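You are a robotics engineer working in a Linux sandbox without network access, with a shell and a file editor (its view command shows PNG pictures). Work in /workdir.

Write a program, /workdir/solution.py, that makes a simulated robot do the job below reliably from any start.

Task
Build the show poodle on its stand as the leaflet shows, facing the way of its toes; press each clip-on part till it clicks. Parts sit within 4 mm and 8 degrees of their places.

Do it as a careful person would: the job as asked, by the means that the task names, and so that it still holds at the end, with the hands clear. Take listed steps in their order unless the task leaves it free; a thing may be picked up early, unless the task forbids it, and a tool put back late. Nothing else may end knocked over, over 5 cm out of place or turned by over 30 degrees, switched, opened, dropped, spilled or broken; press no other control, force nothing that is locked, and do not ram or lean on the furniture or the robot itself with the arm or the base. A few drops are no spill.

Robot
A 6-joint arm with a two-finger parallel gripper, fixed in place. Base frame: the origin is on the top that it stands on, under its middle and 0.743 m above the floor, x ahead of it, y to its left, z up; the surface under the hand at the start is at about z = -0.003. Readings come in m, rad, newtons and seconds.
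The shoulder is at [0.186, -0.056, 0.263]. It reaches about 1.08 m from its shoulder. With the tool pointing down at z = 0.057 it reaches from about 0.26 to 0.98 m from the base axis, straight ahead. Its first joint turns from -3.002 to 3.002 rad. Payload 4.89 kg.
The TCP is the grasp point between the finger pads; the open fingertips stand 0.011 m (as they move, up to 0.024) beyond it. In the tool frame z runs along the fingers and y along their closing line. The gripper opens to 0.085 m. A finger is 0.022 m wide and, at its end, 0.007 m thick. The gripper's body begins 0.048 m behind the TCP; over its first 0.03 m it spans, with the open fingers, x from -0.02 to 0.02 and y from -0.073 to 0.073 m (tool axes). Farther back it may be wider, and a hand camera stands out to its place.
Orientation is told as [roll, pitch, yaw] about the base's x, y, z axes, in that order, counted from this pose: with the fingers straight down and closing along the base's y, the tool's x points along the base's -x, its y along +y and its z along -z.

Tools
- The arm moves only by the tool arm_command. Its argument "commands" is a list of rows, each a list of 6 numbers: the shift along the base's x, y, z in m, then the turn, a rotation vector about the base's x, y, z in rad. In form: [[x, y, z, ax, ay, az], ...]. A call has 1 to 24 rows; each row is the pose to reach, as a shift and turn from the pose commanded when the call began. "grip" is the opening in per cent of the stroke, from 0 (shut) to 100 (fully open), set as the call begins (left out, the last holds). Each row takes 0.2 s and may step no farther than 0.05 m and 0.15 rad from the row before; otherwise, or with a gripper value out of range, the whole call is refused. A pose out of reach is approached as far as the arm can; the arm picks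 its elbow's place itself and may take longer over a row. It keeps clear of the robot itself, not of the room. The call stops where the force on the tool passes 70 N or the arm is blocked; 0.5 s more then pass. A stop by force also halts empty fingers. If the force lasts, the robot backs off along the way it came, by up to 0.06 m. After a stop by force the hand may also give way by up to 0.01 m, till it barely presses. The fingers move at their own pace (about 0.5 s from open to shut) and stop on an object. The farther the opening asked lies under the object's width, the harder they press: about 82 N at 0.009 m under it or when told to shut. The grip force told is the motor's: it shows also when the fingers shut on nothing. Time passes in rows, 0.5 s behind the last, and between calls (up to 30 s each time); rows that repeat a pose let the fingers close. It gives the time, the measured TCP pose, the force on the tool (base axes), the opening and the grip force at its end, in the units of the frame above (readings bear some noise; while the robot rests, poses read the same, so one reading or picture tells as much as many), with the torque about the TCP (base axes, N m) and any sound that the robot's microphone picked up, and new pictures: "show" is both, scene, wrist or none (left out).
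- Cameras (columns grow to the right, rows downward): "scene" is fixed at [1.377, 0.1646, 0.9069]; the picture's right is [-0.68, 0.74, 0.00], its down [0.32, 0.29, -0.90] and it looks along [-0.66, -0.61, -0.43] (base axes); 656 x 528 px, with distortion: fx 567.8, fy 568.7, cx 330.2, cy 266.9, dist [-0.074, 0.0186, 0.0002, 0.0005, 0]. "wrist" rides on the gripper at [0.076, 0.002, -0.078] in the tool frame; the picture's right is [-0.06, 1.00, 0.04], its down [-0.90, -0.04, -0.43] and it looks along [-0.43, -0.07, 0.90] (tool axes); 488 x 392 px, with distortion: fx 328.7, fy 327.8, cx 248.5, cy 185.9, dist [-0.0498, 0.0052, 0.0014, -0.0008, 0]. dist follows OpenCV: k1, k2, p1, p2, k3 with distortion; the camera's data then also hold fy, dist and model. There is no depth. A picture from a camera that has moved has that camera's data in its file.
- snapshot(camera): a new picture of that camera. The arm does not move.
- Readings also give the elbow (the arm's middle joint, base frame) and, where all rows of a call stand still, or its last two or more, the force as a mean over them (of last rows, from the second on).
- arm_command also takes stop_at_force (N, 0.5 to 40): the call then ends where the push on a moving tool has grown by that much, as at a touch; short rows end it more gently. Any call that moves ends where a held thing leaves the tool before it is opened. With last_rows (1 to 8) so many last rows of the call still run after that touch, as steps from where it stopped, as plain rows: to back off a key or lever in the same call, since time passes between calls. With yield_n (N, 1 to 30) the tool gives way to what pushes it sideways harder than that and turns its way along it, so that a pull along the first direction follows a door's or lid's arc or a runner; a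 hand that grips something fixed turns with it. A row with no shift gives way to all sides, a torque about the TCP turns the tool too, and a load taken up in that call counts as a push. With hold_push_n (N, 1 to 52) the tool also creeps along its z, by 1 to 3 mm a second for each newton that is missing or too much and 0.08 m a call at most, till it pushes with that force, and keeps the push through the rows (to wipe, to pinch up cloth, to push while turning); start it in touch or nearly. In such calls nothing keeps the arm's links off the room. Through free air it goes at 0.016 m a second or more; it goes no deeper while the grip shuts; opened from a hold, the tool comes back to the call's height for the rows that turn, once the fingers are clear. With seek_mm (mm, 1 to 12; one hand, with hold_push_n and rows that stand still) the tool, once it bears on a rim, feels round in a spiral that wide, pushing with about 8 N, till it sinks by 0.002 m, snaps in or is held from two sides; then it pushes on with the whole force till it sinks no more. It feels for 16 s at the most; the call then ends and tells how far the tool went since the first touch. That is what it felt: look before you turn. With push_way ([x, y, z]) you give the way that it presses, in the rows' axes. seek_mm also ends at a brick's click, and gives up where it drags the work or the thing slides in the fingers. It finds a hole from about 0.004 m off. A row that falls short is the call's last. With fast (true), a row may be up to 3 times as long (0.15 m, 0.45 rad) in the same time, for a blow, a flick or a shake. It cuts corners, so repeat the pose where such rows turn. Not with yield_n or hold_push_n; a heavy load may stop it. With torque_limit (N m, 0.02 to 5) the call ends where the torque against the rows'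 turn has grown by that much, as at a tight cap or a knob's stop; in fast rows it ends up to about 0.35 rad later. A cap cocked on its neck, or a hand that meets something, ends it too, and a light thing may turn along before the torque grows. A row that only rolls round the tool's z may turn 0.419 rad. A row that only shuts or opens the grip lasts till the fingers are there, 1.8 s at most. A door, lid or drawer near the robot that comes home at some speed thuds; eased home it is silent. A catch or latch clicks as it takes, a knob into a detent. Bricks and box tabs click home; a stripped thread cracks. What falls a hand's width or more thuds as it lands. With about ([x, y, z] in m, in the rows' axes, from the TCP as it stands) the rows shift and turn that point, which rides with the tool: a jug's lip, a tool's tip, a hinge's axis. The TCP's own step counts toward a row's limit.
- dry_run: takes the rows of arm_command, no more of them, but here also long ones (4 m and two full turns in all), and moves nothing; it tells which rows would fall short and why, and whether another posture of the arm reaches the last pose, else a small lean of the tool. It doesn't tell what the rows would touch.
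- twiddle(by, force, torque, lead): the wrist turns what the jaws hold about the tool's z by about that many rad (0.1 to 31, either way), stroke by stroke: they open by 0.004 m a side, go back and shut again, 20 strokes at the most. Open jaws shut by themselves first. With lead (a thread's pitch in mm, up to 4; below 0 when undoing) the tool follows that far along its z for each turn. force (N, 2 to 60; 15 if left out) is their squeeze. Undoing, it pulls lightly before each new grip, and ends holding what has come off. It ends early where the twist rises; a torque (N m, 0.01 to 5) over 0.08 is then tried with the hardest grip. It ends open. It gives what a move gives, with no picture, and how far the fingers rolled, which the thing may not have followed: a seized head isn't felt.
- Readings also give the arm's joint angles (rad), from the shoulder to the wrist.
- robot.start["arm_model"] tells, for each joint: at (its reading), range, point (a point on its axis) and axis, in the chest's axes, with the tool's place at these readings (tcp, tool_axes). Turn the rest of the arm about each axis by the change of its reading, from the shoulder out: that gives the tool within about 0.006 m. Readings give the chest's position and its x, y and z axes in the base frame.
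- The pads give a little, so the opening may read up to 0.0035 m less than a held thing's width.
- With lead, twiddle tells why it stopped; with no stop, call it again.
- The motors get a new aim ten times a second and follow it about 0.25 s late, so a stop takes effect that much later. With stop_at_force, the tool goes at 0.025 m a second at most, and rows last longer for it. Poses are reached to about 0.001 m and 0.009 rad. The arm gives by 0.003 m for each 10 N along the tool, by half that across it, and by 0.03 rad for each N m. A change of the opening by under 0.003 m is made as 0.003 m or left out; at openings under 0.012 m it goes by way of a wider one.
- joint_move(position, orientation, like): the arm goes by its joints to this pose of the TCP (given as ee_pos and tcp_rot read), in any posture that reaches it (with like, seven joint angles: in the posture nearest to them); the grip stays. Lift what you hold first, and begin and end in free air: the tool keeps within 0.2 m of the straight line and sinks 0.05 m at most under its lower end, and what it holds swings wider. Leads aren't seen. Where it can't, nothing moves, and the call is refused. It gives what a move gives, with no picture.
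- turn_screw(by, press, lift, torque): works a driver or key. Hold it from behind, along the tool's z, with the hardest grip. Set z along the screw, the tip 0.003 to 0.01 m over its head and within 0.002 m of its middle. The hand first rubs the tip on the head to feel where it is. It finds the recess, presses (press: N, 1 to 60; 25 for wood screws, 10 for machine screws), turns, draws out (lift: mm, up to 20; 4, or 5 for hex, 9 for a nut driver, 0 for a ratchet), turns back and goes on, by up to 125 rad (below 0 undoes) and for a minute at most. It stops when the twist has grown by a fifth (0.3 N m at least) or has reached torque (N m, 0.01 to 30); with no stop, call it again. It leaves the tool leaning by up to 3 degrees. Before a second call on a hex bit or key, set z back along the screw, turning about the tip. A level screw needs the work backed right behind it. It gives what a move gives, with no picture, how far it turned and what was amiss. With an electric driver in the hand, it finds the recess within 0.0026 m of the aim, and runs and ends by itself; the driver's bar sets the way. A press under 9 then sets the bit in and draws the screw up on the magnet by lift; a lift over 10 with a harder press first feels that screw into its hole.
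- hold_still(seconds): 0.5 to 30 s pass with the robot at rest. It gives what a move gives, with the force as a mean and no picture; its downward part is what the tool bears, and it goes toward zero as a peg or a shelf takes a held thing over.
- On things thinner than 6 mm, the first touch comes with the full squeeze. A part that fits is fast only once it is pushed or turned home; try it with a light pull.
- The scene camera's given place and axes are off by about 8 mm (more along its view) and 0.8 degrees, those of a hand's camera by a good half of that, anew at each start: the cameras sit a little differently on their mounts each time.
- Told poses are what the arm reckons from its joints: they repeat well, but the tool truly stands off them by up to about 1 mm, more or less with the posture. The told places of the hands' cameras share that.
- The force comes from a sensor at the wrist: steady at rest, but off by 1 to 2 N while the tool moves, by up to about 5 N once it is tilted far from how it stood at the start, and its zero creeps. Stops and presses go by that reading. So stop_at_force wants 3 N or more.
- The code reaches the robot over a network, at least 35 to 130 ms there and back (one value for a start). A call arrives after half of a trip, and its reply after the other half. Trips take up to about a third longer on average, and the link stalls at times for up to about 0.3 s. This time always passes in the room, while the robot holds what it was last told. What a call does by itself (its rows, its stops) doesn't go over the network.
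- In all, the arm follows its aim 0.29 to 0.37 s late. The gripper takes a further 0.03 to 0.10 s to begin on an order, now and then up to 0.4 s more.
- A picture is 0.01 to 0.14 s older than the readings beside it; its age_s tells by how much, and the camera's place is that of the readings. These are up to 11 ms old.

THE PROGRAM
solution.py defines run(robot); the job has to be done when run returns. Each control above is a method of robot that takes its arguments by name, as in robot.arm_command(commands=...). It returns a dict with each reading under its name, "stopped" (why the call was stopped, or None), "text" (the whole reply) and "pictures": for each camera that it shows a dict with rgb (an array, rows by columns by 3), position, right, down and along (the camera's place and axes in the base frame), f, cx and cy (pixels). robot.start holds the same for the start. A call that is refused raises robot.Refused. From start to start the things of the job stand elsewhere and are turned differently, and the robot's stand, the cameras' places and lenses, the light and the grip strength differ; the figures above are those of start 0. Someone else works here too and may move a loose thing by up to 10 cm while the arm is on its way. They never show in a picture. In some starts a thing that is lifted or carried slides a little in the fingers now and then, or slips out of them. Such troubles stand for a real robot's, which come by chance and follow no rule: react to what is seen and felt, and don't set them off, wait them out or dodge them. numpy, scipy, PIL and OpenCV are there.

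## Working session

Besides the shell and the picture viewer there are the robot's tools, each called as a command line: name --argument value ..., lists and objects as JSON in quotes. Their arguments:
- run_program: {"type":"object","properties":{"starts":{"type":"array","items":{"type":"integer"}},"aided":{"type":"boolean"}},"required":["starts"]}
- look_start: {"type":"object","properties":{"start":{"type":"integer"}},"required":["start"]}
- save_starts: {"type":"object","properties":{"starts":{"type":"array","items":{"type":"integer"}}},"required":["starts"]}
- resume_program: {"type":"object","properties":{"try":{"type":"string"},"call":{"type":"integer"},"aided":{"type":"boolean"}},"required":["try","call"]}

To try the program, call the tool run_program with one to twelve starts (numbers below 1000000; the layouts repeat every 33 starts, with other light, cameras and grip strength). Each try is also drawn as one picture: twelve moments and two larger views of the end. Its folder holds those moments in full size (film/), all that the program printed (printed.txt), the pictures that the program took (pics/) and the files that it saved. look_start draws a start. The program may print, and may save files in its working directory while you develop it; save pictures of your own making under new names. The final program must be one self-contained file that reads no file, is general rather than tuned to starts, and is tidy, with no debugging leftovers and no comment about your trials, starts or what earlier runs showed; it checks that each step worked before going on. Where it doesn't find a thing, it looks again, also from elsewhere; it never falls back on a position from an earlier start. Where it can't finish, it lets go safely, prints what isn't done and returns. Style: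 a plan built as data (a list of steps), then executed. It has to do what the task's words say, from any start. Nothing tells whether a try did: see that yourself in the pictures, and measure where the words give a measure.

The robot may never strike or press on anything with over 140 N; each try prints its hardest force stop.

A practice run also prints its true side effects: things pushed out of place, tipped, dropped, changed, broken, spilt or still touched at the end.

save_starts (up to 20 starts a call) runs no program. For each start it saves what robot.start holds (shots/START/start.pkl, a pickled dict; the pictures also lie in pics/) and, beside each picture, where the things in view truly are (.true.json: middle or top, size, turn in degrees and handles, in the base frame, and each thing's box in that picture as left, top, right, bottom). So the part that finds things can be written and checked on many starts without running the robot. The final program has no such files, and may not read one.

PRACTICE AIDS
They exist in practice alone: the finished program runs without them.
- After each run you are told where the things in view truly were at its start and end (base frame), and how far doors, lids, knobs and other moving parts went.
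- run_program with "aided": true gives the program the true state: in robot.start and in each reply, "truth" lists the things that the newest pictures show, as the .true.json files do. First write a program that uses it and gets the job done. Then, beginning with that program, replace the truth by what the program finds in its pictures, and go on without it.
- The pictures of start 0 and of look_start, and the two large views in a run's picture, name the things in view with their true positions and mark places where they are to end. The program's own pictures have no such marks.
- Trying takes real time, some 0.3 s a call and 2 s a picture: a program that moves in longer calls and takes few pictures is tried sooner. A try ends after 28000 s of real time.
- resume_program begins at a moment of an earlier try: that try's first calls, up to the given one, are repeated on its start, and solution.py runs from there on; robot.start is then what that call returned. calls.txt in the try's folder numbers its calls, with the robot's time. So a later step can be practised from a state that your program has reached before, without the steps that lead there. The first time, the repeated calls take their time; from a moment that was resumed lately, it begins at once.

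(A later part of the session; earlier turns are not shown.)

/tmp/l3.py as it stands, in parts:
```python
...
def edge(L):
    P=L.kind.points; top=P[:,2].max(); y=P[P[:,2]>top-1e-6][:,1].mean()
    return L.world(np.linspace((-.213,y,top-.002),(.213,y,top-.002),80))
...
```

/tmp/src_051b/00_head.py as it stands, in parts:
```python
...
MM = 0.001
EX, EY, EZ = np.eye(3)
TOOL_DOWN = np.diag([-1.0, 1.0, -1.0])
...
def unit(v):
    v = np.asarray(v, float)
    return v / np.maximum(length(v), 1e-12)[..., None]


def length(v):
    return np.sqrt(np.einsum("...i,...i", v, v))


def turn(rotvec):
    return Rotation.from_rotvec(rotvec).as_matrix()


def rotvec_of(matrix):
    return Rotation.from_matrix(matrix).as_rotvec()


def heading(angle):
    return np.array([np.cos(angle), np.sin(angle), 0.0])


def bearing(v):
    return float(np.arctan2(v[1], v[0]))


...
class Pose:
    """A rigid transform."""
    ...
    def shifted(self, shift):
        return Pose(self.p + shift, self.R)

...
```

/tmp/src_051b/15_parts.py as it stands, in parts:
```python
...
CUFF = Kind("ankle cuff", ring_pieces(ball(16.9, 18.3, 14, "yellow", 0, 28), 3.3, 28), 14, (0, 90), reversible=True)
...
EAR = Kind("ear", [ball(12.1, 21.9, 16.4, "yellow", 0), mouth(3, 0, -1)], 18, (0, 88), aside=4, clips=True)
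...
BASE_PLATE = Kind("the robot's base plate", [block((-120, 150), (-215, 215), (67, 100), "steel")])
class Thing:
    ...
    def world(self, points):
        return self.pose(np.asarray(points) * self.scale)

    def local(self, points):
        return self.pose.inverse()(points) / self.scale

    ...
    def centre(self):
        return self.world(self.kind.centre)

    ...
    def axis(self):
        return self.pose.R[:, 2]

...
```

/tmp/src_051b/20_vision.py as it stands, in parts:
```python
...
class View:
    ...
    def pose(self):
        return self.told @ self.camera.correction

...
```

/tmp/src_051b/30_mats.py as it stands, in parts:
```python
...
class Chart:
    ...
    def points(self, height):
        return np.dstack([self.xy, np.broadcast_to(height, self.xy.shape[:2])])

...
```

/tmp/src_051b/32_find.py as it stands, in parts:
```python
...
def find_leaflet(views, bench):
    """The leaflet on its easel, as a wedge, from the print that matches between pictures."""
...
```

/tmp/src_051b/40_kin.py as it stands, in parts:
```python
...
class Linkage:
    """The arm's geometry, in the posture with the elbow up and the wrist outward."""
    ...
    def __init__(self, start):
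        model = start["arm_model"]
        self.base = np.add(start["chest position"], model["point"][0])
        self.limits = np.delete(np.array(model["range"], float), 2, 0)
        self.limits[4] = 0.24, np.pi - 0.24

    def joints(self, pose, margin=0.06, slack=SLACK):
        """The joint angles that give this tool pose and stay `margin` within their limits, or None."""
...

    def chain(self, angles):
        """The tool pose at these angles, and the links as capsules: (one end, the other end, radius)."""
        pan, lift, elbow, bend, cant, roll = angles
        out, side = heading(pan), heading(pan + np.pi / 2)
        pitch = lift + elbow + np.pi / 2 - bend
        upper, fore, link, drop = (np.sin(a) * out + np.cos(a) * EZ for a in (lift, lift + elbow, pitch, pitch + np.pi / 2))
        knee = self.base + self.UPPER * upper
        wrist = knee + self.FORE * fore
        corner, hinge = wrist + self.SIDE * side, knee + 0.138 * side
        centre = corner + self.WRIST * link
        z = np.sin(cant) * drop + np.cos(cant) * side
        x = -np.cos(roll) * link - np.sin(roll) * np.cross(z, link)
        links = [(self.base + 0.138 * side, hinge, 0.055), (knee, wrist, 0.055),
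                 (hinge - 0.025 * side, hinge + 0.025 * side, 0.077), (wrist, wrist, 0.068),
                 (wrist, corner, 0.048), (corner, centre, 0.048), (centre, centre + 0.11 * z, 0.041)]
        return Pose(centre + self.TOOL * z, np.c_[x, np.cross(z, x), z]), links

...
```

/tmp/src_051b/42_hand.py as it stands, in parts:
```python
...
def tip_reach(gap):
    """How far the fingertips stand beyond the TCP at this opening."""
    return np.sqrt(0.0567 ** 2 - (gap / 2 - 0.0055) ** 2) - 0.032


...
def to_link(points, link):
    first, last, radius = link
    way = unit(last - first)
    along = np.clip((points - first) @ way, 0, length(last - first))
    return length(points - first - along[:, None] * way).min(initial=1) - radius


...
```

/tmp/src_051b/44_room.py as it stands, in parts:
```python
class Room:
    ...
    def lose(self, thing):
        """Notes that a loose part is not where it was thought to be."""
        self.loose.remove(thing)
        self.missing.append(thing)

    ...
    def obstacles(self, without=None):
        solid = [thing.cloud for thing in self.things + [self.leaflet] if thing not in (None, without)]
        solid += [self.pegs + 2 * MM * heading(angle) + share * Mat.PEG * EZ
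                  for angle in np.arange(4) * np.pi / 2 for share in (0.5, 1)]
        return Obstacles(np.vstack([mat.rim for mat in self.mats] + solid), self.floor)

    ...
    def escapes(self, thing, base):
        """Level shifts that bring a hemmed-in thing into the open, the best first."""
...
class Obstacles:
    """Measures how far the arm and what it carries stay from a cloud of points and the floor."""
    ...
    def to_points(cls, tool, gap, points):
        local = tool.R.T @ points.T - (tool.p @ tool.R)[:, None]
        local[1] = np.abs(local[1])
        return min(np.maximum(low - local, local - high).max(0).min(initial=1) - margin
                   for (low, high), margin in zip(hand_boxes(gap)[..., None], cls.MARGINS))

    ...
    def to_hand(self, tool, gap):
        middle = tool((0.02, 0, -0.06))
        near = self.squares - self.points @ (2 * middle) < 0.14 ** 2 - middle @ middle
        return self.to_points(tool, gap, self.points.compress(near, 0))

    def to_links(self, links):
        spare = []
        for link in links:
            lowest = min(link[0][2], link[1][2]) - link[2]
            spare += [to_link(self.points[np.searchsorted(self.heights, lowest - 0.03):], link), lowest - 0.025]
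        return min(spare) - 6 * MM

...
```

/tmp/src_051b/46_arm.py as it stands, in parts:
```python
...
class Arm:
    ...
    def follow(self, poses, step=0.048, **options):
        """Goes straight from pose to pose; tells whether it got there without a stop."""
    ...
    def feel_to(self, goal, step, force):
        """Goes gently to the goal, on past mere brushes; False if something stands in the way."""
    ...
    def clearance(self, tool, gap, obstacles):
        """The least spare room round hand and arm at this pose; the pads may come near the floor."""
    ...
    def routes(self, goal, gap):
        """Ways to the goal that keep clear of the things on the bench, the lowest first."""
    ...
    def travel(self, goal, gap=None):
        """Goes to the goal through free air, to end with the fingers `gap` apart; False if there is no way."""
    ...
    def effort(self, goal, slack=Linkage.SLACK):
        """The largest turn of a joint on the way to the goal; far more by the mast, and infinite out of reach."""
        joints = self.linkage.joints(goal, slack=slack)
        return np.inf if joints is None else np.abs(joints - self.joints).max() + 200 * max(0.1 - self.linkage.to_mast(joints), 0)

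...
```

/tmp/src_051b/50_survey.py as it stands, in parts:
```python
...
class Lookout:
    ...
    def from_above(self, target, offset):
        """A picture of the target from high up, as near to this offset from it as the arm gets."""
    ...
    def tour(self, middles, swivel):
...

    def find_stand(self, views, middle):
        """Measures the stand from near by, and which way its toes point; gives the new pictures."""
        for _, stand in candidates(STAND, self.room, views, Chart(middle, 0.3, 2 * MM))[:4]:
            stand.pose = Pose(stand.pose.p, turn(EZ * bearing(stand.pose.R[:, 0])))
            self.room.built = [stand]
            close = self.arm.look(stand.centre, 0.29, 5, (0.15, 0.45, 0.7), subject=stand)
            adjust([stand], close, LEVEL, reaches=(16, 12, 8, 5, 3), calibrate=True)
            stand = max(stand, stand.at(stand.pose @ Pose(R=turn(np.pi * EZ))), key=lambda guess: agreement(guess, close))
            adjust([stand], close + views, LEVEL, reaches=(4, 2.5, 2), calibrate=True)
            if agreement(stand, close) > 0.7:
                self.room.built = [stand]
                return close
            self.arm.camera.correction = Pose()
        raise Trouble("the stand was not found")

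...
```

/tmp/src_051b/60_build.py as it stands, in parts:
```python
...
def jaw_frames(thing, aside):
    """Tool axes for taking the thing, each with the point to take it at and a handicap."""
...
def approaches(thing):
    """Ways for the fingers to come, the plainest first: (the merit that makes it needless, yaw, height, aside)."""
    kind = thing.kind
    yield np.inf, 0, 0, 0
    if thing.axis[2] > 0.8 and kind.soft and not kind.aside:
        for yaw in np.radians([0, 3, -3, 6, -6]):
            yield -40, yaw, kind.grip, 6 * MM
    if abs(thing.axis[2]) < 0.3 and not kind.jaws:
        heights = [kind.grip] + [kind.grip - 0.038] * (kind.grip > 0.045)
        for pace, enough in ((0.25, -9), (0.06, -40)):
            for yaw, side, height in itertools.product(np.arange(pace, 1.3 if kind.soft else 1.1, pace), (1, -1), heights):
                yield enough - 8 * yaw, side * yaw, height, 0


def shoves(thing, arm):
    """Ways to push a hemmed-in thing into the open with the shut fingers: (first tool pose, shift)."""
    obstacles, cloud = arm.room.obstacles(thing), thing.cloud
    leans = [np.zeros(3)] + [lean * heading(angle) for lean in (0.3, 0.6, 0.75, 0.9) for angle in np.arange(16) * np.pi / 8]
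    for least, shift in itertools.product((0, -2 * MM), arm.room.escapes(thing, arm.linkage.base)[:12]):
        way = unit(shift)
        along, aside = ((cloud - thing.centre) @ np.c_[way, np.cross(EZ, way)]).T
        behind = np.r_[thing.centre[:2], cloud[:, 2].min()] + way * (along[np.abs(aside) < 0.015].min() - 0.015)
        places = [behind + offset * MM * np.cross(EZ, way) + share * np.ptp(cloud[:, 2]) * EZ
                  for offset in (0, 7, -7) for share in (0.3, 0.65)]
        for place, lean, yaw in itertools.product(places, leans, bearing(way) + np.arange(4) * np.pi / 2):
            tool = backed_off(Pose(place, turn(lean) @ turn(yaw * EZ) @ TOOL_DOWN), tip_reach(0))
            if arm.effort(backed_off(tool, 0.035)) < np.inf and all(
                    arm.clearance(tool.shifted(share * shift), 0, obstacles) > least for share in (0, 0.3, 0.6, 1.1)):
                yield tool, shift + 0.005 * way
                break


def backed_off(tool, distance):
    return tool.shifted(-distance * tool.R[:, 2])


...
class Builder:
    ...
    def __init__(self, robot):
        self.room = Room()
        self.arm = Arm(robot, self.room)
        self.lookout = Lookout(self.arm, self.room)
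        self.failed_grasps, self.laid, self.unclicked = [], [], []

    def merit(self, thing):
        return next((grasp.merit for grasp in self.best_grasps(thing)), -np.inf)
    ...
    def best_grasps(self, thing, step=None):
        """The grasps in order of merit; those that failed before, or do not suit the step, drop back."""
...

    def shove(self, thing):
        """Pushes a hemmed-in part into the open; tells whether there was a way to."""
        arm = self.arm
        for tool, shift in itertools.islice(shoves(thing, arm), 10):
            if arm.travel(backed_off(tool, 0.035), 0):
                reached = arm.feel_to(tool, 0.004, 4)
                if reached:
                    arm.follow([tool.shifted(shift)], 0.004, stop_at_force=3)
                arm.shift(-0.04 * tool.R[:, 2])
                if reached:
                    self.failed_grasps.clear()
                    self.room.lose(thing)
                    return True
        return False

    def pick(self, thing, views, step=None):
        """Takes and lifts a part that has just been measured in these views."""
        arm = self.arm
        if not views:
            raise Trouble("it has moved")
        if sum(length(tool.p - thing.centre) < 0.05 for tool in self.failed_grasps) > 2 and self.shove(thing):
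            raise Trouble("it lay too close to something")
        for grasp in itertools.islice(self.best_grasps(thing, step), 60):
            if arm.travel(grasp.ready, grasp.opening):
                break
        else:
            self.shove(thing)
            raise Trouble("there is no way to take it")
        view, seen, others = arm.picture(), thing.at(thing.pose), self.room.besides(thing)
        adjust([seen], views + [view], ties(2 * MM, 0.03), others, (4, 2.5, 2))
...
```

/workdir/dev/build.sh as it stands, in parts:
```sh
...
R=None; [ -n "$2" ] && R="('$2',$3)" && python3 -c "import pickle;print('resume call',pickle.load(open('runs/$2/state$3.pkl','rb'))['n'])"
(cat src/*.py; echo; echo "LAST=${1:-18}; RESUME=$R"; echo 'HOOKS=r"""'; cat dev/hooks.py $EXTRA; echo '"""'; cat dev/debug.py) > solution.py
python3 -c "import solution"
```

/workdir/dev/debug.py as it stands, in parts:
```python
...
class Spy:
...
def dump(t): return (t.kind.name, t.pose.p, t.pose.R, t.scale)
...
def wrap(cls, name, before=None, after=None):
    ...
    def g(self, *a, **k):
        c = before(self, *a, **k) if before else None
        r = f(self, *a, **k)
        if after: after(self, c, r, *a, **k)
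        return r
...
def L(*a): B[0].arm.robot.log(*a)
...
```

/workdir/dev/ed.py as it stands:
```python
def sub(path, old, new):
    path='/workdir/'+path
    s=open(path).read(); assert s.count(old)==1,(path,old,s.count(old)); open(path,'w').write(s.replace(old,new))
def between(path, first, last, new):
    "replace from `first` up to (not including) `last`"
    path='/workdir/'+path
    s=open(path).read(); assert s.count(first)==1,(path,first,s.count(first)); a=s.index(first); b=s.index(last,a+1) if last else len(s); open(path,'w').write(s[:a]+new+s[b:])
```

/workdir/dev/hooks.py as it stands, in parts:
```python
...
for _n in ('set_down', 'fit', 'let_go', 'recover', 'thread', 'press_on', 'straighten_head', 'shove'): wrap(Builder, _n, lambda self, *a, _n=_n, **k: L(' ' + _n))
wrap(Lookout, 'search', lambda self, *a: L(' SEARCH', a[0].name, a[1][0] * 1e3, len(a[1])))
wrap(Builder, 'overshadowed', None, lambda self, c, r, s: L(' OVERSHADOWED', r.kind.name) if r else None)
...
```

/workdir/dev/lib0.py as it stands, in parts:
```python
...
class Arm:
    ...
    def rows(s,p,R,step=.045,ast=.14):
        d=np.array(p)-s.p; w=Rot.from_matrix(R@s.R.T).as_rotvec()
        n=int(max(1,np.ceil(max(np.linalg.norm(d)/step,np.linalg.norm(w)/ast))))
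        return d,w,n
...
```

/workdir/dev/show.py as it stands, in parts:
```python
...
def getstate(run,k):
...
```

View /tmp/m.png

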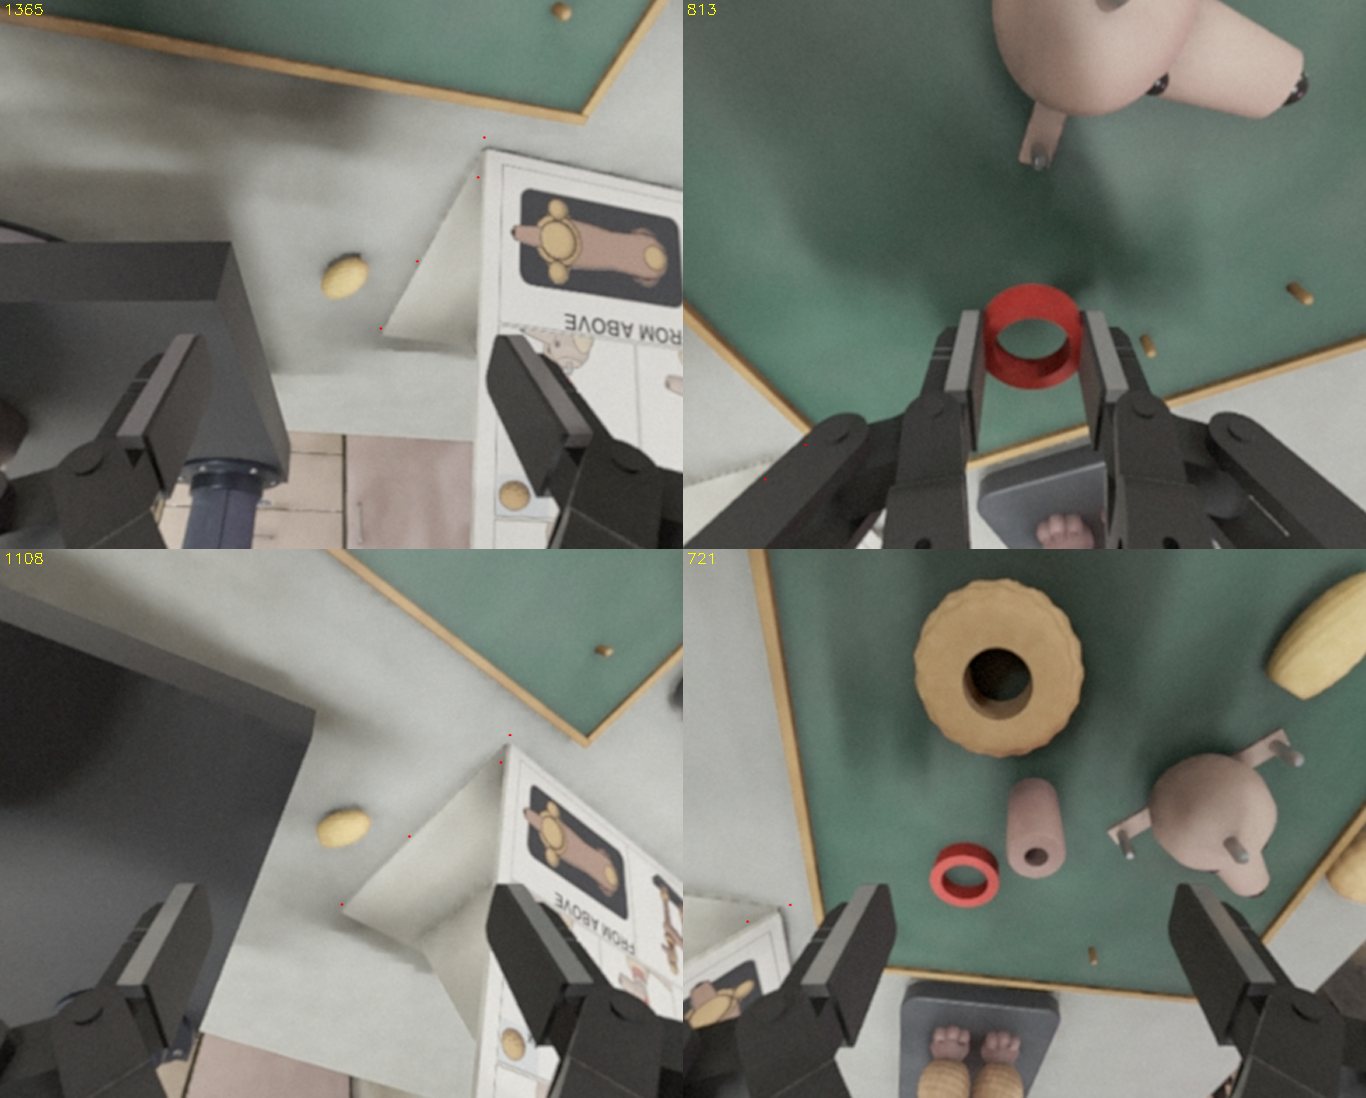

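```bash
cd /workdir && python3 - <<'E'
exec(open('/workdir/dev/ed.py').read())
between('src/60_build.py','def shoves(thing, arm):','def backed_off(','''def pushers(places, shift, arm, obstacles, least):
    """Tool poses with the shut fingers' tips at one of the places, that keep `least` room all through the shift."""
    leans = [np.zeros(3)] + [lean * heading(angle) for lean in (0.3, 0.6, 0.75, 0.9) for angle in np.arange(16) * np.pi / 8]
    for place, lean, yaw in itertools.product(places, leans, bearing(shift) + np.arange(4) * np.pi / 2):
        tool = backed_off(Pose(place, turn(lean) @ turn(yaw * EZ) @ TOOL_DOWN), tip_reach(0))
        if arm.effort(backed_off(tool, 0.035)) < np.inf and all(
                arm.clearance(tool.shifted(share * shift), 0, obstacles) > least for share in (0, 0.3, 0.6, 1.1)):
            yield tool


def shoves(thing, arm):
    """Ways to push a hemmed-in thing into the open with the shut fingers: (first tool pose, shift)."""
    obstacles, cloud = arm.room.obstacles(thing), thing.cloud
    for least, shift in itertools.product((0, -2 * MM), arm.room.escapes(thing, arm.linkage.base)[:12]):
        way = unit(shift)
        along, aside = ((cloud - thing.centre) @ np.c_[way, np.cross(EZ, way)]).T
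        behind = np.r_[thing.centre[:2], cloud[:, 2].min()] + way * (along[np.abs(aside) < 0.015].min() - 0.015)
        places = [behind + offset * MM * np.cross(EZ, way) + share * np.ptp(cloud[:, 2]) * EZ
                  for offset in (0, 7, -7) for share in (0.3, 0.65)]
        for tool in itertools.islice(pushers(places, shift, arm, obstacles, least), 1):
            yield tool, shift + 0.005 * way


def leaflet_shoves(thing, arm):
    """Ways to slide the leaflet under 4 cm along itself, away from a thing at its end: (first tool pose, shift)."""
    leaflet = arm.room.leaflet
    place, (half, depth, _) = leaflet.local(thing.centre), leaflet.kind.points.max(0)
    if 0 < abs(place[0]) - half < 0.1 and 0 < place[1] < depth:
        way = -np.sign(place[0]) * leaflet.pose.R[:, 0]
        corner = leaflet.world((0, 0.02, 0.012)) - (half + 0.02) * way
        for tool in pushers([corner], 0.048 * way, arm, arm.room.obstacles(leaflet), 3 * MM):
            if tool.R[:, 2] @ way > 0.2 and Obstacles.to_points(tool.shifted(0.006 * way), 0, leaflet.cloud) > 0:
                yield tool, 0.048 * way


''')
between('src/60_build.py','    def shove(self, thing):','    def pick(self','''    def shove(self, ways, force):
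        """Pushes with the shut fingers, in the first of these ways that they get to; tells whether there was one."""
        arm = self.arm
        for tool, shift in itertools.islice(ways, 10):
            if arm.travel(backed_off(tool, 0.035), 0):
                reached = arm.feel_to(tool, 0.004, 4)
                if reached:
                    arm.follow([tool.shifted(shift)], 0.004, stop_at_force=force)
                arm.shift(-0.04 * tool.R[:, 2])
                if reached:
                    self.failed_grasps.clear()
                    return True
        return False

    def free(self, thing):
        """Pushes a hemmed-in part into the open or else, once only, the leaflet off it; tells whether it did."""
        if self.shove(shoves(thing, self.arm), 3):
            self.room.lose(thing)
        elif not self.leaflet_slid and self.shove(leaflet_shoves(thing, self.arm), 10):
            self.leaflet_slid = True
            self.lookout.measure_leaflet()
        else:
            return False
        return True

''')
sub('src/60_build.py','> 2 and self.shove(thing):','> 2 and self.free(thing):')
sub('src/60_build.py','            self.shove(thing)\n','            self.free(thing)\n')
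sub('src/60_build.py','        self.failed_grasps, self.laid, self.unclicked = [], [], []\n','        self.failed_grasps, self.laid, self.unclicked = [], [], []\n        self.leaflet_slid = False\n')
sub('src/44_room.py','np.vstack([mat.rim for mat in self.mats] + solid)','np.vstack([BASE_PLATE.cloud] + [mat.rim for mat in self.mats] + solid)')
sub('src/50_survey.py','    def find_stand(self, views, middle):','''    def measure_leaflet(self):
        """Finds the leaflet anew; where that fails, what was known of it stays."""
        room, leaflet = self.room, self.room.leaflet
        self.from_above(room.mats[0].pose.p, np.zeros(3))
        try:
            room.leaflet = None
            leaflet = find_leaflet(self.tour([mat.pose.p for mat in room.mats], 0), room.bench)
        finally:
            room.leaflet = leaflet

    def find_stand(self, views, middle):''')
E
cat > /tmp/h.py <<'E'
__name__='x'; exec(open('/workdir/dev/show.py').read()); sys.argv=sys.argv[:1]; exec(open('/tmp/g.py').read())
def show(b,t):
    t0=time.time(); gs=list(itertools.islice(b.best_grasps(t),60)); ok=[g for g in gs[:5] if next(b.arm.routes(g.ready,g.opening),None)]
    print('  ',len(gs),len(ok),[(round(g.merit,1),g.stages,g.tool.R[:,2].round(2).tolist()) for g in gs[:2]],'%.0fs'%(time.time()-t0))
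E
cat > /tmp/i.py <<'E'
exec(open('/tmp/h.py').read())
b=getstate('051_start3023','end'); L=b.room.leaflet=getstate('051_start3023','replay').room.leaflet; P=L.pose
e=min((t for t in b.room.loose if t.kind is EAR),key=lambda t:length(t.centre))
show(b,e)
t0=time.time(); print(len(list(itertools.islice(shoves(e,b.arm),10))),time.time()-t0)
for tool,s in itertools.islice(leaflet_shoves(e,b.arm),10): print(tool.p*1e3,tool.R[:,2],tool.R[:,0],b.arm.effort(tool),b.arm.clearance(tool,0,b.room.obstacles())*1e3,next(b.arm.routes(backed_off(tool,.035),0),None) is not None)
E
python3 /tmp/i.py
```

```text
   0 0 [] 24s
0 14.452209234237671
[ 159.08 -314.4    30.37] [-0.52 -0.22 -0.83] [-0.84  0.28  0.46] 2.0284929896070394 4.5488743737398565 True
[ 159.08 -314.4    30.37] [-0.52 -0.22 -0.83] [ 0.84 -0.28 -0.46] 1.836360643704206 4.548874373739829 True
```

```bash
cd /workdir && python3 - <<'E'
exec(open('/workdir/dev/ed.py').read())
sub('src/60_build.py','leaflet.world((0, 0.02, 0.012))','leaflet.world((0, 0.03, 0.012))')
sub('src/60_build.py','if tool.R[:, 2] @ way > 0.2 and Obstacles','if Obstacles')
sub('dev/hooks.py',"wrap(Lookout, 'search',","wrap(Lookout, 'measure_leaflet', lambda self: self.room.leaflet, lambda self, c, r: L(' SEARCH leaflet', c.local(self.room.leaflet.pose.p) * 1e3, np.degrees(rotvec_of(self.room.leaflet.pose.R @ c.pose.R.T)), self.room.leaflet.kind.points.max(0) * 1e3))\nwrap(Lookout, 'search',")
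E
sed -i '/^show(b,e)/d;/^t0=/d' /tmp/i.py; cat >> /tmp/i.py <<'E'
b=getstate('039_start3010','end'); L=b.room.leaflet; P=L.pose; arm=b.arm
e=max((t for t in b.room.loose if t.kind is CUFF),key=lambda t:length(t.centre)); print(e.centre*1e3,e.axis,arm.linkage.base,arm.linkage.limits)
O=b.room.obstacles(e); rows=[]
for R,point,h in jaw_frames(e,0):
    tool=Pose(point+R[:,2]*(.004-tip_reach(.034)),R); j=arm.linkage.joints(tool,0,0)
    if j is None: continue
    links=arm.linkage.chain(j)[1]
    rows.append((round(O.to_links(links)*1e3),[round(to_link(O.points,l)*1e3) for l in links],R[:,2].round(2).tolist(),j.round(2).tolist(),arm.effort(tool,slack=0)<np.inf,arm.effort(backed_off(tool,.04))<np.inf,round(O.to_hand(tool,.045)*1e3)))
print(len(rows))
for r in sorted(rows,reverse=True)[:12]: print(r)
E
python3 /tmp/i.py
```

```text
[ 153.25 -317.43   28.08] [-0.68  0.   -0.73] [-0.71  0.23  0.66] 1.8617164035673406 4.631632704981638 True
[ 151.98 -311.06   28.08] [-0.63 -0.26 -0.73] [-0.77  0.31  0.55] 1.943895419467064 3.8957348191199443 True
[ 627.23 -920.21    8.14] [-0.03  0.03  1.  ] [0.06 0.   0.26] [[-2.97  2.97]
 [-1.66  1.95]
 [ 0.03  2.86]
 [-1.15  4.76]
 [ 0.24  2.9 ]
 [-3.05  3.05]]
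0
```

```bash
cd /workdir && diff /tmp/src_038/40_kin.py src/40_kin.py; diff /tmp/src_038/46_arm.py src/46_arm.py; diff /tmp/src_038/60_build.py src/60_build.py | head -130; diff /tmp/src_038/42_hand.py src/42_hand.py;  diff /tmp/src_038/44_room.py src/44_room.py
```

```text
7a8
>     SLACK = 0.155  # the elbow stays this much farther from straight, unless the fingers need the reach
13d13
<         self.limits[2, 0] = 0.19
16c16
<     def joints(self, pose, margin=0.06):
---
>     def joints(self, pose, margin=0.06, slack=SLACK):
34c34,35
<         return angles if np.minimum(angles - self.limits[:, 0], self.limits[:, 1] - angles).min() > margin else None
---
>         spare = np.r_[angles - self.limits[:, 0], self.limits[:, 1] - angles, elbow - slack - self.limits[2, 0]]
>         return angles if spare.min() > margin else None
50c51
<                  (wrist, corner, 0.048), (corner, centre, 0.048), (centre, centre + 0.11 * z, 0.048)]
---
>                  (wrist, corner, 0.048), (corner, centre, 0.048), (centre, centre + 0.11 * z, 0.041)]
51a53,57
> 
>     @staticmethod
>     def to_mast(angles):
>         """How far the first joint may yet turn to the right before the elbow comes to the robot's mast."""
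>         return angles[0] - np.interp(angles[1], (0.15, 0.3, 0.45, 0.6, 0.85), (-1.98, -1.88, -1.9, -1.95, -2.12))
37c37
<         solved = self.linkage.joints(self.pose, 0)
---
>         solved = self.linkage.joints(self.pose, 0, 0)
132c132
<         joints = self.linkage.joints(tool, 0)
---
>         joints = self.linkage.joints(tool, 0, 0)
154,156c154,157
<             options = ((self.raised(path[-1].shifted(aside), height), berth)
<                        for berth in (self.BERTH, 0.01, 0.003) for aside in self.SIDESTEPS)
<             options = ((self.linkage.chain(joints)[0], berth) for joints, berth in options if joints is not None)
---
>             steps = [self.raised(path[-1].shifted(aside), height) for aside in self.SIDESTEPS]
>             options = [(joints, berth) for berth in (self.BERTH, 0.01, 0.003) for joints in steps if joints is not None]
>             options.sort(key=lambda option: max(-self.linkage.to_mast(option[0]), 0))
>             options = ((self.linkage.chain(joints)[0], berth) for joints, berth in options)
212,215c213,216
<     def effort(self, goal):
<         """The largest turn of a joint on the way to the goal; infinite if it is out of reach."""
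<         joints = self.linkage.joints(goal)
<         return np.inf if joints is None else np.abs(joints - self.joints).max()
---
>     def effort(self, goal, slack=Linkage.SLACK):
>         """The largest turn of a joint on the way to the goal; far more by the mast, and infinite out of reach."""
>         joints = self.linkage.joints(goal, slack=slack)
>         return np.inf if joints is None else np.abs(joints - self.joints).max() + 200 * max(0.1 - self.linkage.to_mast(joints), 0)
31c31
< def jaw_frames(thing):
---
> def jaw_frames(thing, aside):
44c44
<         lines = [(line, point + kind.aside * np.cross(line, axis), 0)
---
>         lines = [(line, point + (kind.aside + aside) * np.cross(line, axis), aside / MM)
60c60
< def grasps(lying, arm, yaw=0.0, height=0.0):
---
> def grasps(lying, arm, yaw=0.0, height=0.0, aside=0.0):
64c64
<     turn it by that much as they shut.
---
>     turn it by that much as they shut. With `aside`, they take an upright thing nearer the pads' edge.
74c74
<     for R, point, handicap in jaw_frames(faced):
---
>     for R, point, handicap in jaw_frames(faced, aside):
84c84
<             effort = arm.effort(tool)
---
>             effort = arm.effort(tool, slack=0)
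86c86
<                 break
---
>                 continue
116c116
<     """Ways for the fingers to come, the plainest first: (yaw, height, the merit that makes it needless)."""
---
>     """Ways for the fingers to come, the plainest first: (the merit that makes it needless, yaw, height, aside)."""
118c118,121
<     yield 0, 0, np.inf
---
>     yield np.inf, 0, 0, 0
>     if thing.axis[2] > 0.8 and kind.soft and not kind.aside:
>         for yaw in np.radians([0, 3, -3, 6, -6]):
>             yield -40, yaw, kind.grip, 6 * MM
123c126,136
<                 yield side * yaw, height, enough - 8 * yaw
---
>                 yield enough - 8 * yaw, side * yaw, height, 0
> 
> 
> def pushers(places, shift, arm, obstacles, least):
>     """Tool poses with the shut fingers' tips at one of the places, that keep `least` room all through the shift."""
>     leans = [np.zeros(3)] + [lean * heading(angle) for lean in (0.3, 0.6, 0.75, 0.9) for angle in np.arange(16) * np.pi / 8]
>     for place, lean, yaw in itertools.product(places, leans, bearing(shift) + np.arange(4) * np.pi / 2):
>         tool = backed_off(Pose(place, turn(lean) @ turn(yaw * EZ) @ TOOL_DOWN), tip_reach(0))
>         if arm.effort(backed_off(tool, 0.035)) < np.inf and all(
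>                 arm.clearance(tool.shifted(share * shift), 0, obstacles) > least for share in (0, 0.3, 0.6, 1.1)):
>             yield tool
129d141
<     leans = [np.zeros(3)] + [lean * heading(angle) for lean in (0.3, 0.6, 0.75, 0.9) for angle in np.arange(16) * np.pi / 8]
136,141c148,161
<         for place, lean, yaw in itertools.product(places, leans, bearing(way) + np.arange(4) * np.pi / 2):
<             tool = backed_off(Pose(place, turn(lean) @ turn(yaw * EZ) @ TOOL_DOWN), tip_reach(0))
<             if arm.effort(backed_off(tool, 0.035)) < np.inf and all(
<                     arm.clearance(tool.shifted(share * shift), 0, obstacles) > least for share in (0, 0.3, 0.6, 1.1)):
<                 yield tool, shift + 0.005 * way
<                 break
---
>         for tool in itertools.islice(pushers(places, shift, arm, obstacles, least), 1):
>             yield tool, shift + 0.005 * way
> 
> 
> def leaflet_shoves(thing, arm):
>     """Ways to slide the leaflet under 4 cm along itself, away from a thing at its end: (first tool pose, shift)."""
>     leaflet = arm.room.leaflet
>     place, (half, depth, _) = leaflet.local(thing.centre), leaflet.kind.points.max(0)
>     if 0 < abs(place[0]) - half < 0.1 and 0 < place[1] < depth:
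>         way = -np.sign(place[0]) * leaflet.pose.R[:, 0]
>         corner = leaflet.world((0, 0.03, 0.012)) - (half + 0.02) * way
>         for tool in pushers([corner], 0.048 * way, arm, arm.room.obstacles(leaflet), 3 * MM):
>             if Obstacles.to_points(tool.shifted(0.006 * way), 0, leaflet.cloud) > 0:
>                 yield tool, 0.048 * way
160a181
>         self.leaflet_slid = False
255c276
<         for yaw, height, enough in approaches(thing):
---
>         for enough, *approach in approaches(thing):
259c280
<                     for tool in self.failed_grasps)) for grasp in grasps(thing, self.arm, yaw, height)[:150]]
---
>                     for tool in self.failed_grasps)) for grasp in grasps(thing, self.arm, *approach)[:150]]
269,270c290,291
<     def shove(self, thing):
<         """Pushes a hemmed-in part into the open; tells whether there was a way to."""
---
>     def shove(self, ways, force):
>         """Pushes with the shut fingers, in the first of these ways that they get to; tells whether there was one."""
272c293
<         for tool, shift in itertools.islice(shoves(thing, arm), 10):
---
>         for tool, shift in itertools.islice(ways, 10):
276c297
<                     arm.follow([tool.shifted(shift)], 0.004, stop_at_force=3)
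---
>                     arm.follow([tool.shifted(shift)], 0.004, stop_at_force=force)
280d300
<                     self.room.lose(thing)
283a304,314
>     def free(self, thing):
>         """Pushes a hemmed-in part into the open or else, once only, the leaflet off it; tells whether it did."""
>         if self.shove(shoves(thing, self.arm), 3):
>             self.room.lose(thing)
>         elif not self.leaflet_slid and self.shove(leaflet_shoves(thing, self.arm), 10):
>             self.leaflet_slid = True
>             self.lookout.measure_leaflet()
>         else:
>             return False
>         return True
> 
289c320
<         if sum(length(tool.p - thing.centre) < 0.05 for tool in self.failed_grasps) > 2 and self.shove(thing):
---
>         if sum(length(tool.p - thing.centre) < 0.05 for tool in self.failed_grasps) > 2 and self.free(thing):
295c326
<             self.shove(thing)
---
>             self.free(thing)
18,20c18,20
<         [(-52, -40, -145), (40, 40, -82)],
<         [(30, -28, -135), (100, 28, -76)],
<         [(-54, -45, -270), (54, 45, -115)]])
---
>         [(-31, -39, -270), (31, 39, -82)],
>         [(-52, -23, -270), (40, 23, -82)],
>         [(30, -28, -135), (100, 28, -76)]])
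4a5,7
>         self.forget()
> 
>     def forget(self):
32,33c35,36
<     def floor(self, points):
<         on_mat = np.zeros(np.shape(points)[:-1], bool)
---
>     def on_mat(self, points, margin):
>         found = np.zeros(np.shape(points)[:-1], bool)
35,36c38,42
<             on_mat |= mat.beyond(points) < Mat.RIM_WIDTH
<         height = Mat.FELT * on_mat
---
>             found |= mat.beyond(points) < margin
>         return found
> 
>     def floor(self, points):
>         height = Mat.FELT * self.on_mat(points, Mat.RIM_WIDTH)
47c53
<         return Obstacles(np.vstack([mat.rim for mat in self.mats] + solid), self.floor)
---
>         return Obstacles(np.vstack([BASE_PLATE.cloud] + [mat.rim for mat in self.mats] + solid), self.floor)
95c101
<     MARGINS = MM * np.array([1, 1.5, 3, 4, 5, 8, 8, 8])
---
>     MARGINS = MM * np.array([1, 1.5, 3, 4, 5, 7, 7, 8])
```

```bash
cd /workdir && python3 - <<'E'
exec(open('/workdir/dev/ed.py').read())
k='src/40_kin.py'
sub(k,"    SLACK = 0.155  # the elbow stays this much farther from straight, unless the fingers need the reach\n","")
sub(k,"        self.limits[4] = 0.24","        self.limits[2, 0] = 0.19\n        self.limits[4] = 0.24")
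sub(k,", slack=SLACK","")
between(k,"        spare = np.r_[angles","    def chain","        return angles if np.minimum(angles - self.limits[:, 0], self.limits[:, 1] - angles).min() > margin else None\n\n")
a='src/46_arm.py'
sub(a,"joints(self.pose, 0, 0)","joints(self.pose, 0)"); sub(a,"joints(tool, 0, 0)","joints(tool, 0)")
sub(a,", slack=Linkage.SLACK",""); sub(a,", slack=slack","")
b='src/60_build.py'
sub(b,"def jaw_frames(thing, aside):","def jaw_frames(thing):")
sub(b,"(kind.aside + aside) * np.cross(line, axis), aside / MM)","kind.aside * np.cross(line, axis), 0)")
sub(b,", height=0.0, aside=0.0)",", height=0.0)")
sub(b," With `aside`, they take an upright thing nearer the pads' edge.","")
sub(b,"jaw_frames(faced, aside)","jaw_frames(faced)")
sub(b,"arm.effort(tool, slack=0)","arm.effort(tool)")
sub(b,"(the merit that makes it needless, yaw, height, aside)","(yaw, height, the merit that makes it needless)")
between(b,"    yield np.inf, 0, 0, 0\n","    if abs(thing.axis[2]) < 0.3 and not kind.jaws:\n        heights","    yield 0, 0, np.inf\n")
sub(b,"yield enough - 8 * yaw, side * yaw, height, 0","yield side * yaw, height, enough - 8 * yaw")
sub(b,"for enough, *approach in approaches","for yaw, height, enough in approaches")
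sub(b,"self.arm, *approach)","self.arm, yaw, height)")
E
sed -n 1,25p runs/051_start3023/trace.txt | cut -c1-120 | tail -3; python3 - <<'E'
import pickle
d='/workdir/runs/051_start3023/'
s=pickle.load(open(d+'state13.pkl','rb')); s['leaf']=pickle.load(open(d+'statereplay.pkl','rb'))['leaf']; pickle.dump(s,open(d+'state13.pkl','wb'))
E
dev/build.sh 18 051_start3023 13; sed -n 903,910p runs/051_start3023/calls.txt | cut -c1-150
```

```text
  #33 t44 17 [ -28.  -150.3   -0.3]  -> [ 197.2 -846.5  360.4] F [0.7, 1.0, -0.2] gap 85.1/0 
  #34 pic from_above
  #36 t47 10 [-187.6   28.7    4. ]  -> [   9.  -818.1  364.3] F [0.5, 0.4, -0.4] gap 85.1/0 
resume call 907
903 1413.4 s snapshot
904 1413.5 s dry_run
905 1418.4 s arm_command
906 1419.6 s arm_command
907 1419.7 s snapshot
908 1420.4 s dry_run
909 1425.2 s arm_command
910 1426.3 s arm_command
```

resume_program --try "051_start3023" --call 907 --aided true

```text
start 3023: the program ran to its end; ended at 1619 s after 81 calls; force stops 0; side effects: none; picture: runs/052_start3023/film.png
truly, at the start (base frame, m): poodle stand middle [0.253, -0.53, 0.039], turned 80.0 degrees; ankle cuff middle [0.199, -0.824, 0.02], turned 73.0 degrees; ankle cuff middle [0.247, -0.954, 0.012], turned 33.0 degrees; ankle cuff middle [0.291, -0.375, 0.02], turned -68.0 degrees; ankle cuff middle [0.292, -0.691, 0.02], turned -14.0 degrees; poodle body middle [0.367, -0.814, 0.065], turned 107.0 degrees; poodle neck middle [0.305, -0.268, 0.028], turned 66.0 degrees; mane ring middle [0.292, -0.21, 0.017], turned -62.0 degrees; model collar middle [0.271, -0.309, 0.012], turned 157.0 degrees; foreleg middle [0.157, -0.676, 0.016], turned 169.0 degrees; foreleg middle [-0.018, -0.824, 0.008], turned -107.0 degrees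; hind leg middle [0.123, -0.869, 0.02], turned 143.0 degrees; hind leg middle [0.182, -0.752, 0.02], turned -136.0 degrees; poodle head middle [0.388, -0.276, 0.032], turned -52.0 degrees; poodle ear middle [0.061, -0.269, 0.01], turned 139.0 degrees; poodle ear middle [0.409, -0.198, 0.018], turned -117.0 degrees
truly, at the end (base frame, m): poodle stand middle [0.253, -0.529, 0.039], turned 79.0 degrees; ankle cuff middle [0.246, -0.469, 0.045], turned 42.0 degrees; ankle cuff middle [0.282, -0.476, 0.045], turned -68.0 degrees; ankle cuff middle [0.225, -0.58, 0.045], turned -126.0 degrees; ankle cuff middle [0.261, -0.587, 0.045], turned 52.0 degrees; poodle body middle [0.254, -0.526, 0.183], turned 79.0 degrees; poodle neck middle [0.264, -0.469, 0.204], turned 66.0 degrees; mane ring middle [0.264, -0.47, 0.193], turned -99.0 degrees; model collar middle [0.264, -0.468, 0.21], turned 119.0 degrees; foreleg middle [0.282, -0.477, 0.098], turned 65.0 degrees; foreleg middle [0.246, -0.47, 0.098], turned 57.0 degrees; hind leg middle [0.261, -0.587, 0.098], turned -176.0 degrees; hind leg middle [0.225, -0.58, 0.098], turned 33.0 degrees; poodle head middle [0.267, -0.453, 0.252], turned 79.0 degrees; poodle ear middle [0.059, -0.27, 0.01], turned -152.0 degrees; poodle ear middle [0.406, -0.197, 0.018], turned 171.0 degrees
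Not done: ear: there is no place to put it down; still to be fitted: ear, ear, topknot, tail, pompom
```

```bash
cd /workdir && grep -v GRASPS runs/052_start3023/trace.txt | cut -c1-190 | head -110
```

```text
  #908 pic __init__
STEP 13 ear call 908 t 0 cpu 1
  #910 t1427 21 [ -97.4  169.1 -140. ]  -> [ 125.6 -239.3  175.9] F [1.2, 0.4, 0.7] gap 85.1/0 
  #911 t1428 2 [-0.  -0.  -6.3]  -> [ 125.8 -239.6  169.7] F [1.3, 1.2, 1.2] gap 85.1/0 
  #912 pic look
  #914 t1431 12 [ 43.9 -27.4 -23.4]  -> [ 169.8 -266.9  145.8] F [1.5, 0.8, -0.1] gap 85.1/0 
  #915 pic look
 measure ear [  60.3 -268.9   10. ] moved [ 0.1  0.2 -1. ] tilt 83 err [-0.7  0.1  0. ] truetilt 85 like 1.00 views 2
 shove
 shove
  #917 t1463 3 [0. 0. 0.] {'grip': 0.0} -> [ 169.9 -266.9  145.7] F [1.3, 0.6, 0.0] gap 0.0/46 
  #918 t1468 21 [ -1.7 -23.6   0.5]  -> [ 168.1 -290.8  146. ] F [0.6, 2.0, -0.5] gap 0.0/46 
  #919 t1473 21 [  8.9 -26.9 -70.4]  -> [ 177.2 -318.    75.9] F [1.2, 1.3, -0.4] gap 0.0/46 
  #920 t1474 2 [  0.    0.  -22.1]  -> [ 177.  -317.8   53.8] F [0.7, 0.5, -0.7] gap 0.0/46 
  #921 t1476 10 [-23.8   0.4 -25.7] {'stop_at_force': 4} -> [ 153.4 -317.3   27.9] F [1.1, 1.4, 0.3] gap 0.0/46 
  #922 t1480 14 [-11.  -46.9   0.2] {'stop_at_force': 10} -> [ 142.1 -364.2   28.5] F [1.0, 1.9, -0.3] gap 0.0/46 
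  #923 t1482 5 [27.3  0.  29.3]  -> [ 169.6 -363.8   57.7] F [0.2, 1.9, -0.1] gap 0.0/46 
  #925 t1487 21 [ 50.3 102.4 273.3]  -> [ 219.9 -261.7  331.2] F [-0.3, -0.1, 0.0] gap 0.0/46 
  #926 t1491 21 [77.4 -4.2 25.3]  -> [ 297.7 -265.8  356. ] F [0.1, -0.2, 0.9] gap 0.0/46 
  #927 t1492 2 [ 3.3 -2.   3.7]  -> [ 300.6 -268.4  359.9] F [0.1, -0.8, 0.4] gap 0.0/46 
  #928 t1494 3 [0. 0. 0.] {'grip': 100.0} -> [ 300.6 -268.4  359.8] F [0.0, -0.9, 0.4] gap 84.8/0 
  #929 pic from_above
  #931 t1499 19 [ 78.9 122.3   0.2]  -> [ 379.6 -145.2  360.1] F [0.4, -0.3, 0.8] gap 84.8/0 
  #932 pic from_above
  #934 t1502 12 [  95.9 -131.3   -0.1]  -> [ 475.3 -276.6  360.1] F [0.1, 0.2, 0.5] gap 84.8/0 
  #935 pic from_above
  #937 t1507 21 [-155.7    5.5   -0.9]  -> [ 319.9 -271.3  359.4] F [1.4, 0.9, 0.0] gap 84.8/0 
  #938 t1509 5 [-21.    4.    0.8]  -> [ 298.1 -267.5  360.4] F [1.6, 1.1, -0.4] gap 84.8/0 
  #939 pic from_above
  #941 t1513 17 [  33.7 -132.2   -0.4]  -> [ 332.4 -400.1  359.5] F [1.3, 0.5, 0.5] gap 84.8/0 
  #942 pic from_above
  #944 t1518 21 [-27.5 -13.5   2.7]  -> [ 304.5 -412.7  361.9] F [0.8, 0.5, 1.7] gap 84.8/0 
  #945 t1522 16 [-21.1  -8.9   0.2]  -> [ 283.6 -422.1  362. ] F [1.0, 0.6, 0.3] gap 84.8/0 
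  #946 pic from_above
  #948 t1525 9 [  36.9 -109.5    7.5]  -> [ 320.7 -531.6  370.1] F [1.0, 0.4, 0.9] gap 84.8/0 
  #949 pic from_above
  #951 t1527 6 [-66.9 -93.4  -7.7]  -> [ 254.  -624.9  362.6] F [0.5, -0.6, 1.5] gap 84.8/0 
  #952 pic from_above
  #954 t1530 14 [172.3 -44.6   1.3]  -> [ 425.9 -669.7  363.9] F [0.4, 0.0, 1.3] gap 84.8/0 
  #955 pic from_above
  #957 t1533 11 [-168.1   26.7   -3.9]  -> [ 257.9 -643.2  359.6] F [0.9, -0.3, 0.4] gap 84.8/0 
  #958 pic from_above
  #960 t1538 17 [ -19.8 -152.8    0.4]  -> [ 238.3 -795.7  360.5] F [0.8, 0.2, -0.1] gap 84.8/0 
  #961 pic from_above
  #963 t1541 11 [-196.6  -39.4    3.8]  -> [  41.6 -834.5  364. ] F [0.0, -0.5, 1.0] gap 84.8/0 
  #964 pic from_above
 SEARCH leaflet [-39.    4.9  -0.3] [ 0.   0.  -2.1] [212.  195.3 268.3]
 TROUBLE there is no way to take it
  #966 t1547 21 [ 49.1 345.7 139.4]  -> [  90.6 -489.1  502.7] F [0.6, -0.8, -0.2] gap 84.8/0 
  #967 t1552 21 [  35.9  249.6 -335.3]  -> [ 126.6 -239.3  168.2] F [0.4, -0.1, 0.7] gap 84.8/0 
  #968 pic look
  #970 t1555 9 [  1.6 -55.5  -0. ]  -> [ 127.8 -295.1  168.4] F [0.7, 0.9, 0.0] gap 84.8/0 
  #971 pic look
 measure ear [  60.4 -268.8   10.2] moved [0.  0.1 0.2] tilt 83 err [-0.6  0.2  0.2] truetilt 85 like 1.00 views 2
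  #973 t1560 3 [0. 0. 0.] {'grip': 50.8} -> [ 128.  -295.1  168.4] F [0.9, 0.6, 0.4] gap 43.6/0 
  #974 t1565 21 [-0.8 12.7 -1.9]  -> [ 127.3 -282.6  165.6] F [-0.2, 0.1, 0.5] gap 43.9/0 
  #975 t1569 20 [ -50.7    5.7 -111.3]  -> [  76.4 -277.    54.9] F [0.3, 0.3, 0.2] gap 43.6/0 
  #976 pic pick
 grasp w26.4 o43.2 m-11.9 tilt23 slant61 2
  #977 t1572 8 [ -9.2   5.1 -25.1] {'stop_at_force': 6} -> [  67.8 -271.7   29.9] F [0.3, -0.4, -0.1] gap 43.9/0 
  #978 t1573 2 [-0.6 -0.2 -0.1]  -> [  66.7 -271.9   29.9] F [0.6, 0.3, 0.5] gap 43.6/0 
  #979 t1574 2 [ 0.5  0.  -0.1]  -> [  67.5 -272.5   29.7] F [0.1, 0.5, 0.1] gap 43.9/0 
  #980 t1575 2 [-0.3  0.6  0.1]  -> [  67.  -270.8   29.7] F [0.4, 0.0, 0.6] gap 43.9/0 
  #981 t1577 3 [0. 0. 0.] {'grip': 18.1} -> [  67.1 -271.2   30.1] F [-0.6, 0.4, -0.2] gap 21.5/54 
  gap 21.5/54 True
  #982 t1578 4 [ 0.  0. 16.]  -> [  67.5 -270.9   45.1] F [0.1, 1.2, -0.3] gap 21.5/55 
  #983 t1579 3 [ 0. -0. 20.]  -> [  67.2 -271.1   65.8] F [0.2, 0.4, -0.3] gap 21.5/54 
  #984 pic check_load
 load d [ 1.4 -0.5 -0.6] base d [ 1.4 -0.2 -0.6] rot [-0.5 -0.   0.8] slant 61.1 agree 0.88 err [-0.5  0.3  1.1] truetilt 85
 fit
 set_down
 TROUBLE there is no place to put it down
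 set_down
 TROUBLE there is no place to put it down
 set_down
 TROUBLE there is no place to put it down
 set_down
 TROUBLE there is no place to put it down
 set_down
 TROUBLE there is no place to put it down
 set_down
 TROUBLE there is no place to put it down
 set_down
 TROUBLE there is no place to put it down
 set_down
 TROUBLE there is no place to put it down
 set_down
 TROUBLE there is no place to put it down
 set_down
 TROUBLE there is no place to put it down
 set_down
 TROUBLE there is no place to put it down
 set_down
 TROUBLE there is no place to put it down
 set_down
 TROUBLE there is no place to put it down
 set_down
 TROUBLE there is no place to put it down
 set_down
 TROUBLE there is no place to put it down
 set_down
 TROUBLE there is no place to put it down
 set_down
 TROUBLE there is no place to put it down
 set_down
 TROUBLE there is no place to put it down
 TROUBLE ear: there is no place to put it down
 set_down
 TROUBLE there is no place to put it down
  #985 t1612 15 [  0.    0.  -65.8] {'stop_at_force': 5} -> [  67.5 -272.1   29.8] F [-0.1, -0.3, 0.6] gap 21.5/55 {'stopped': 'row 10force'}
```

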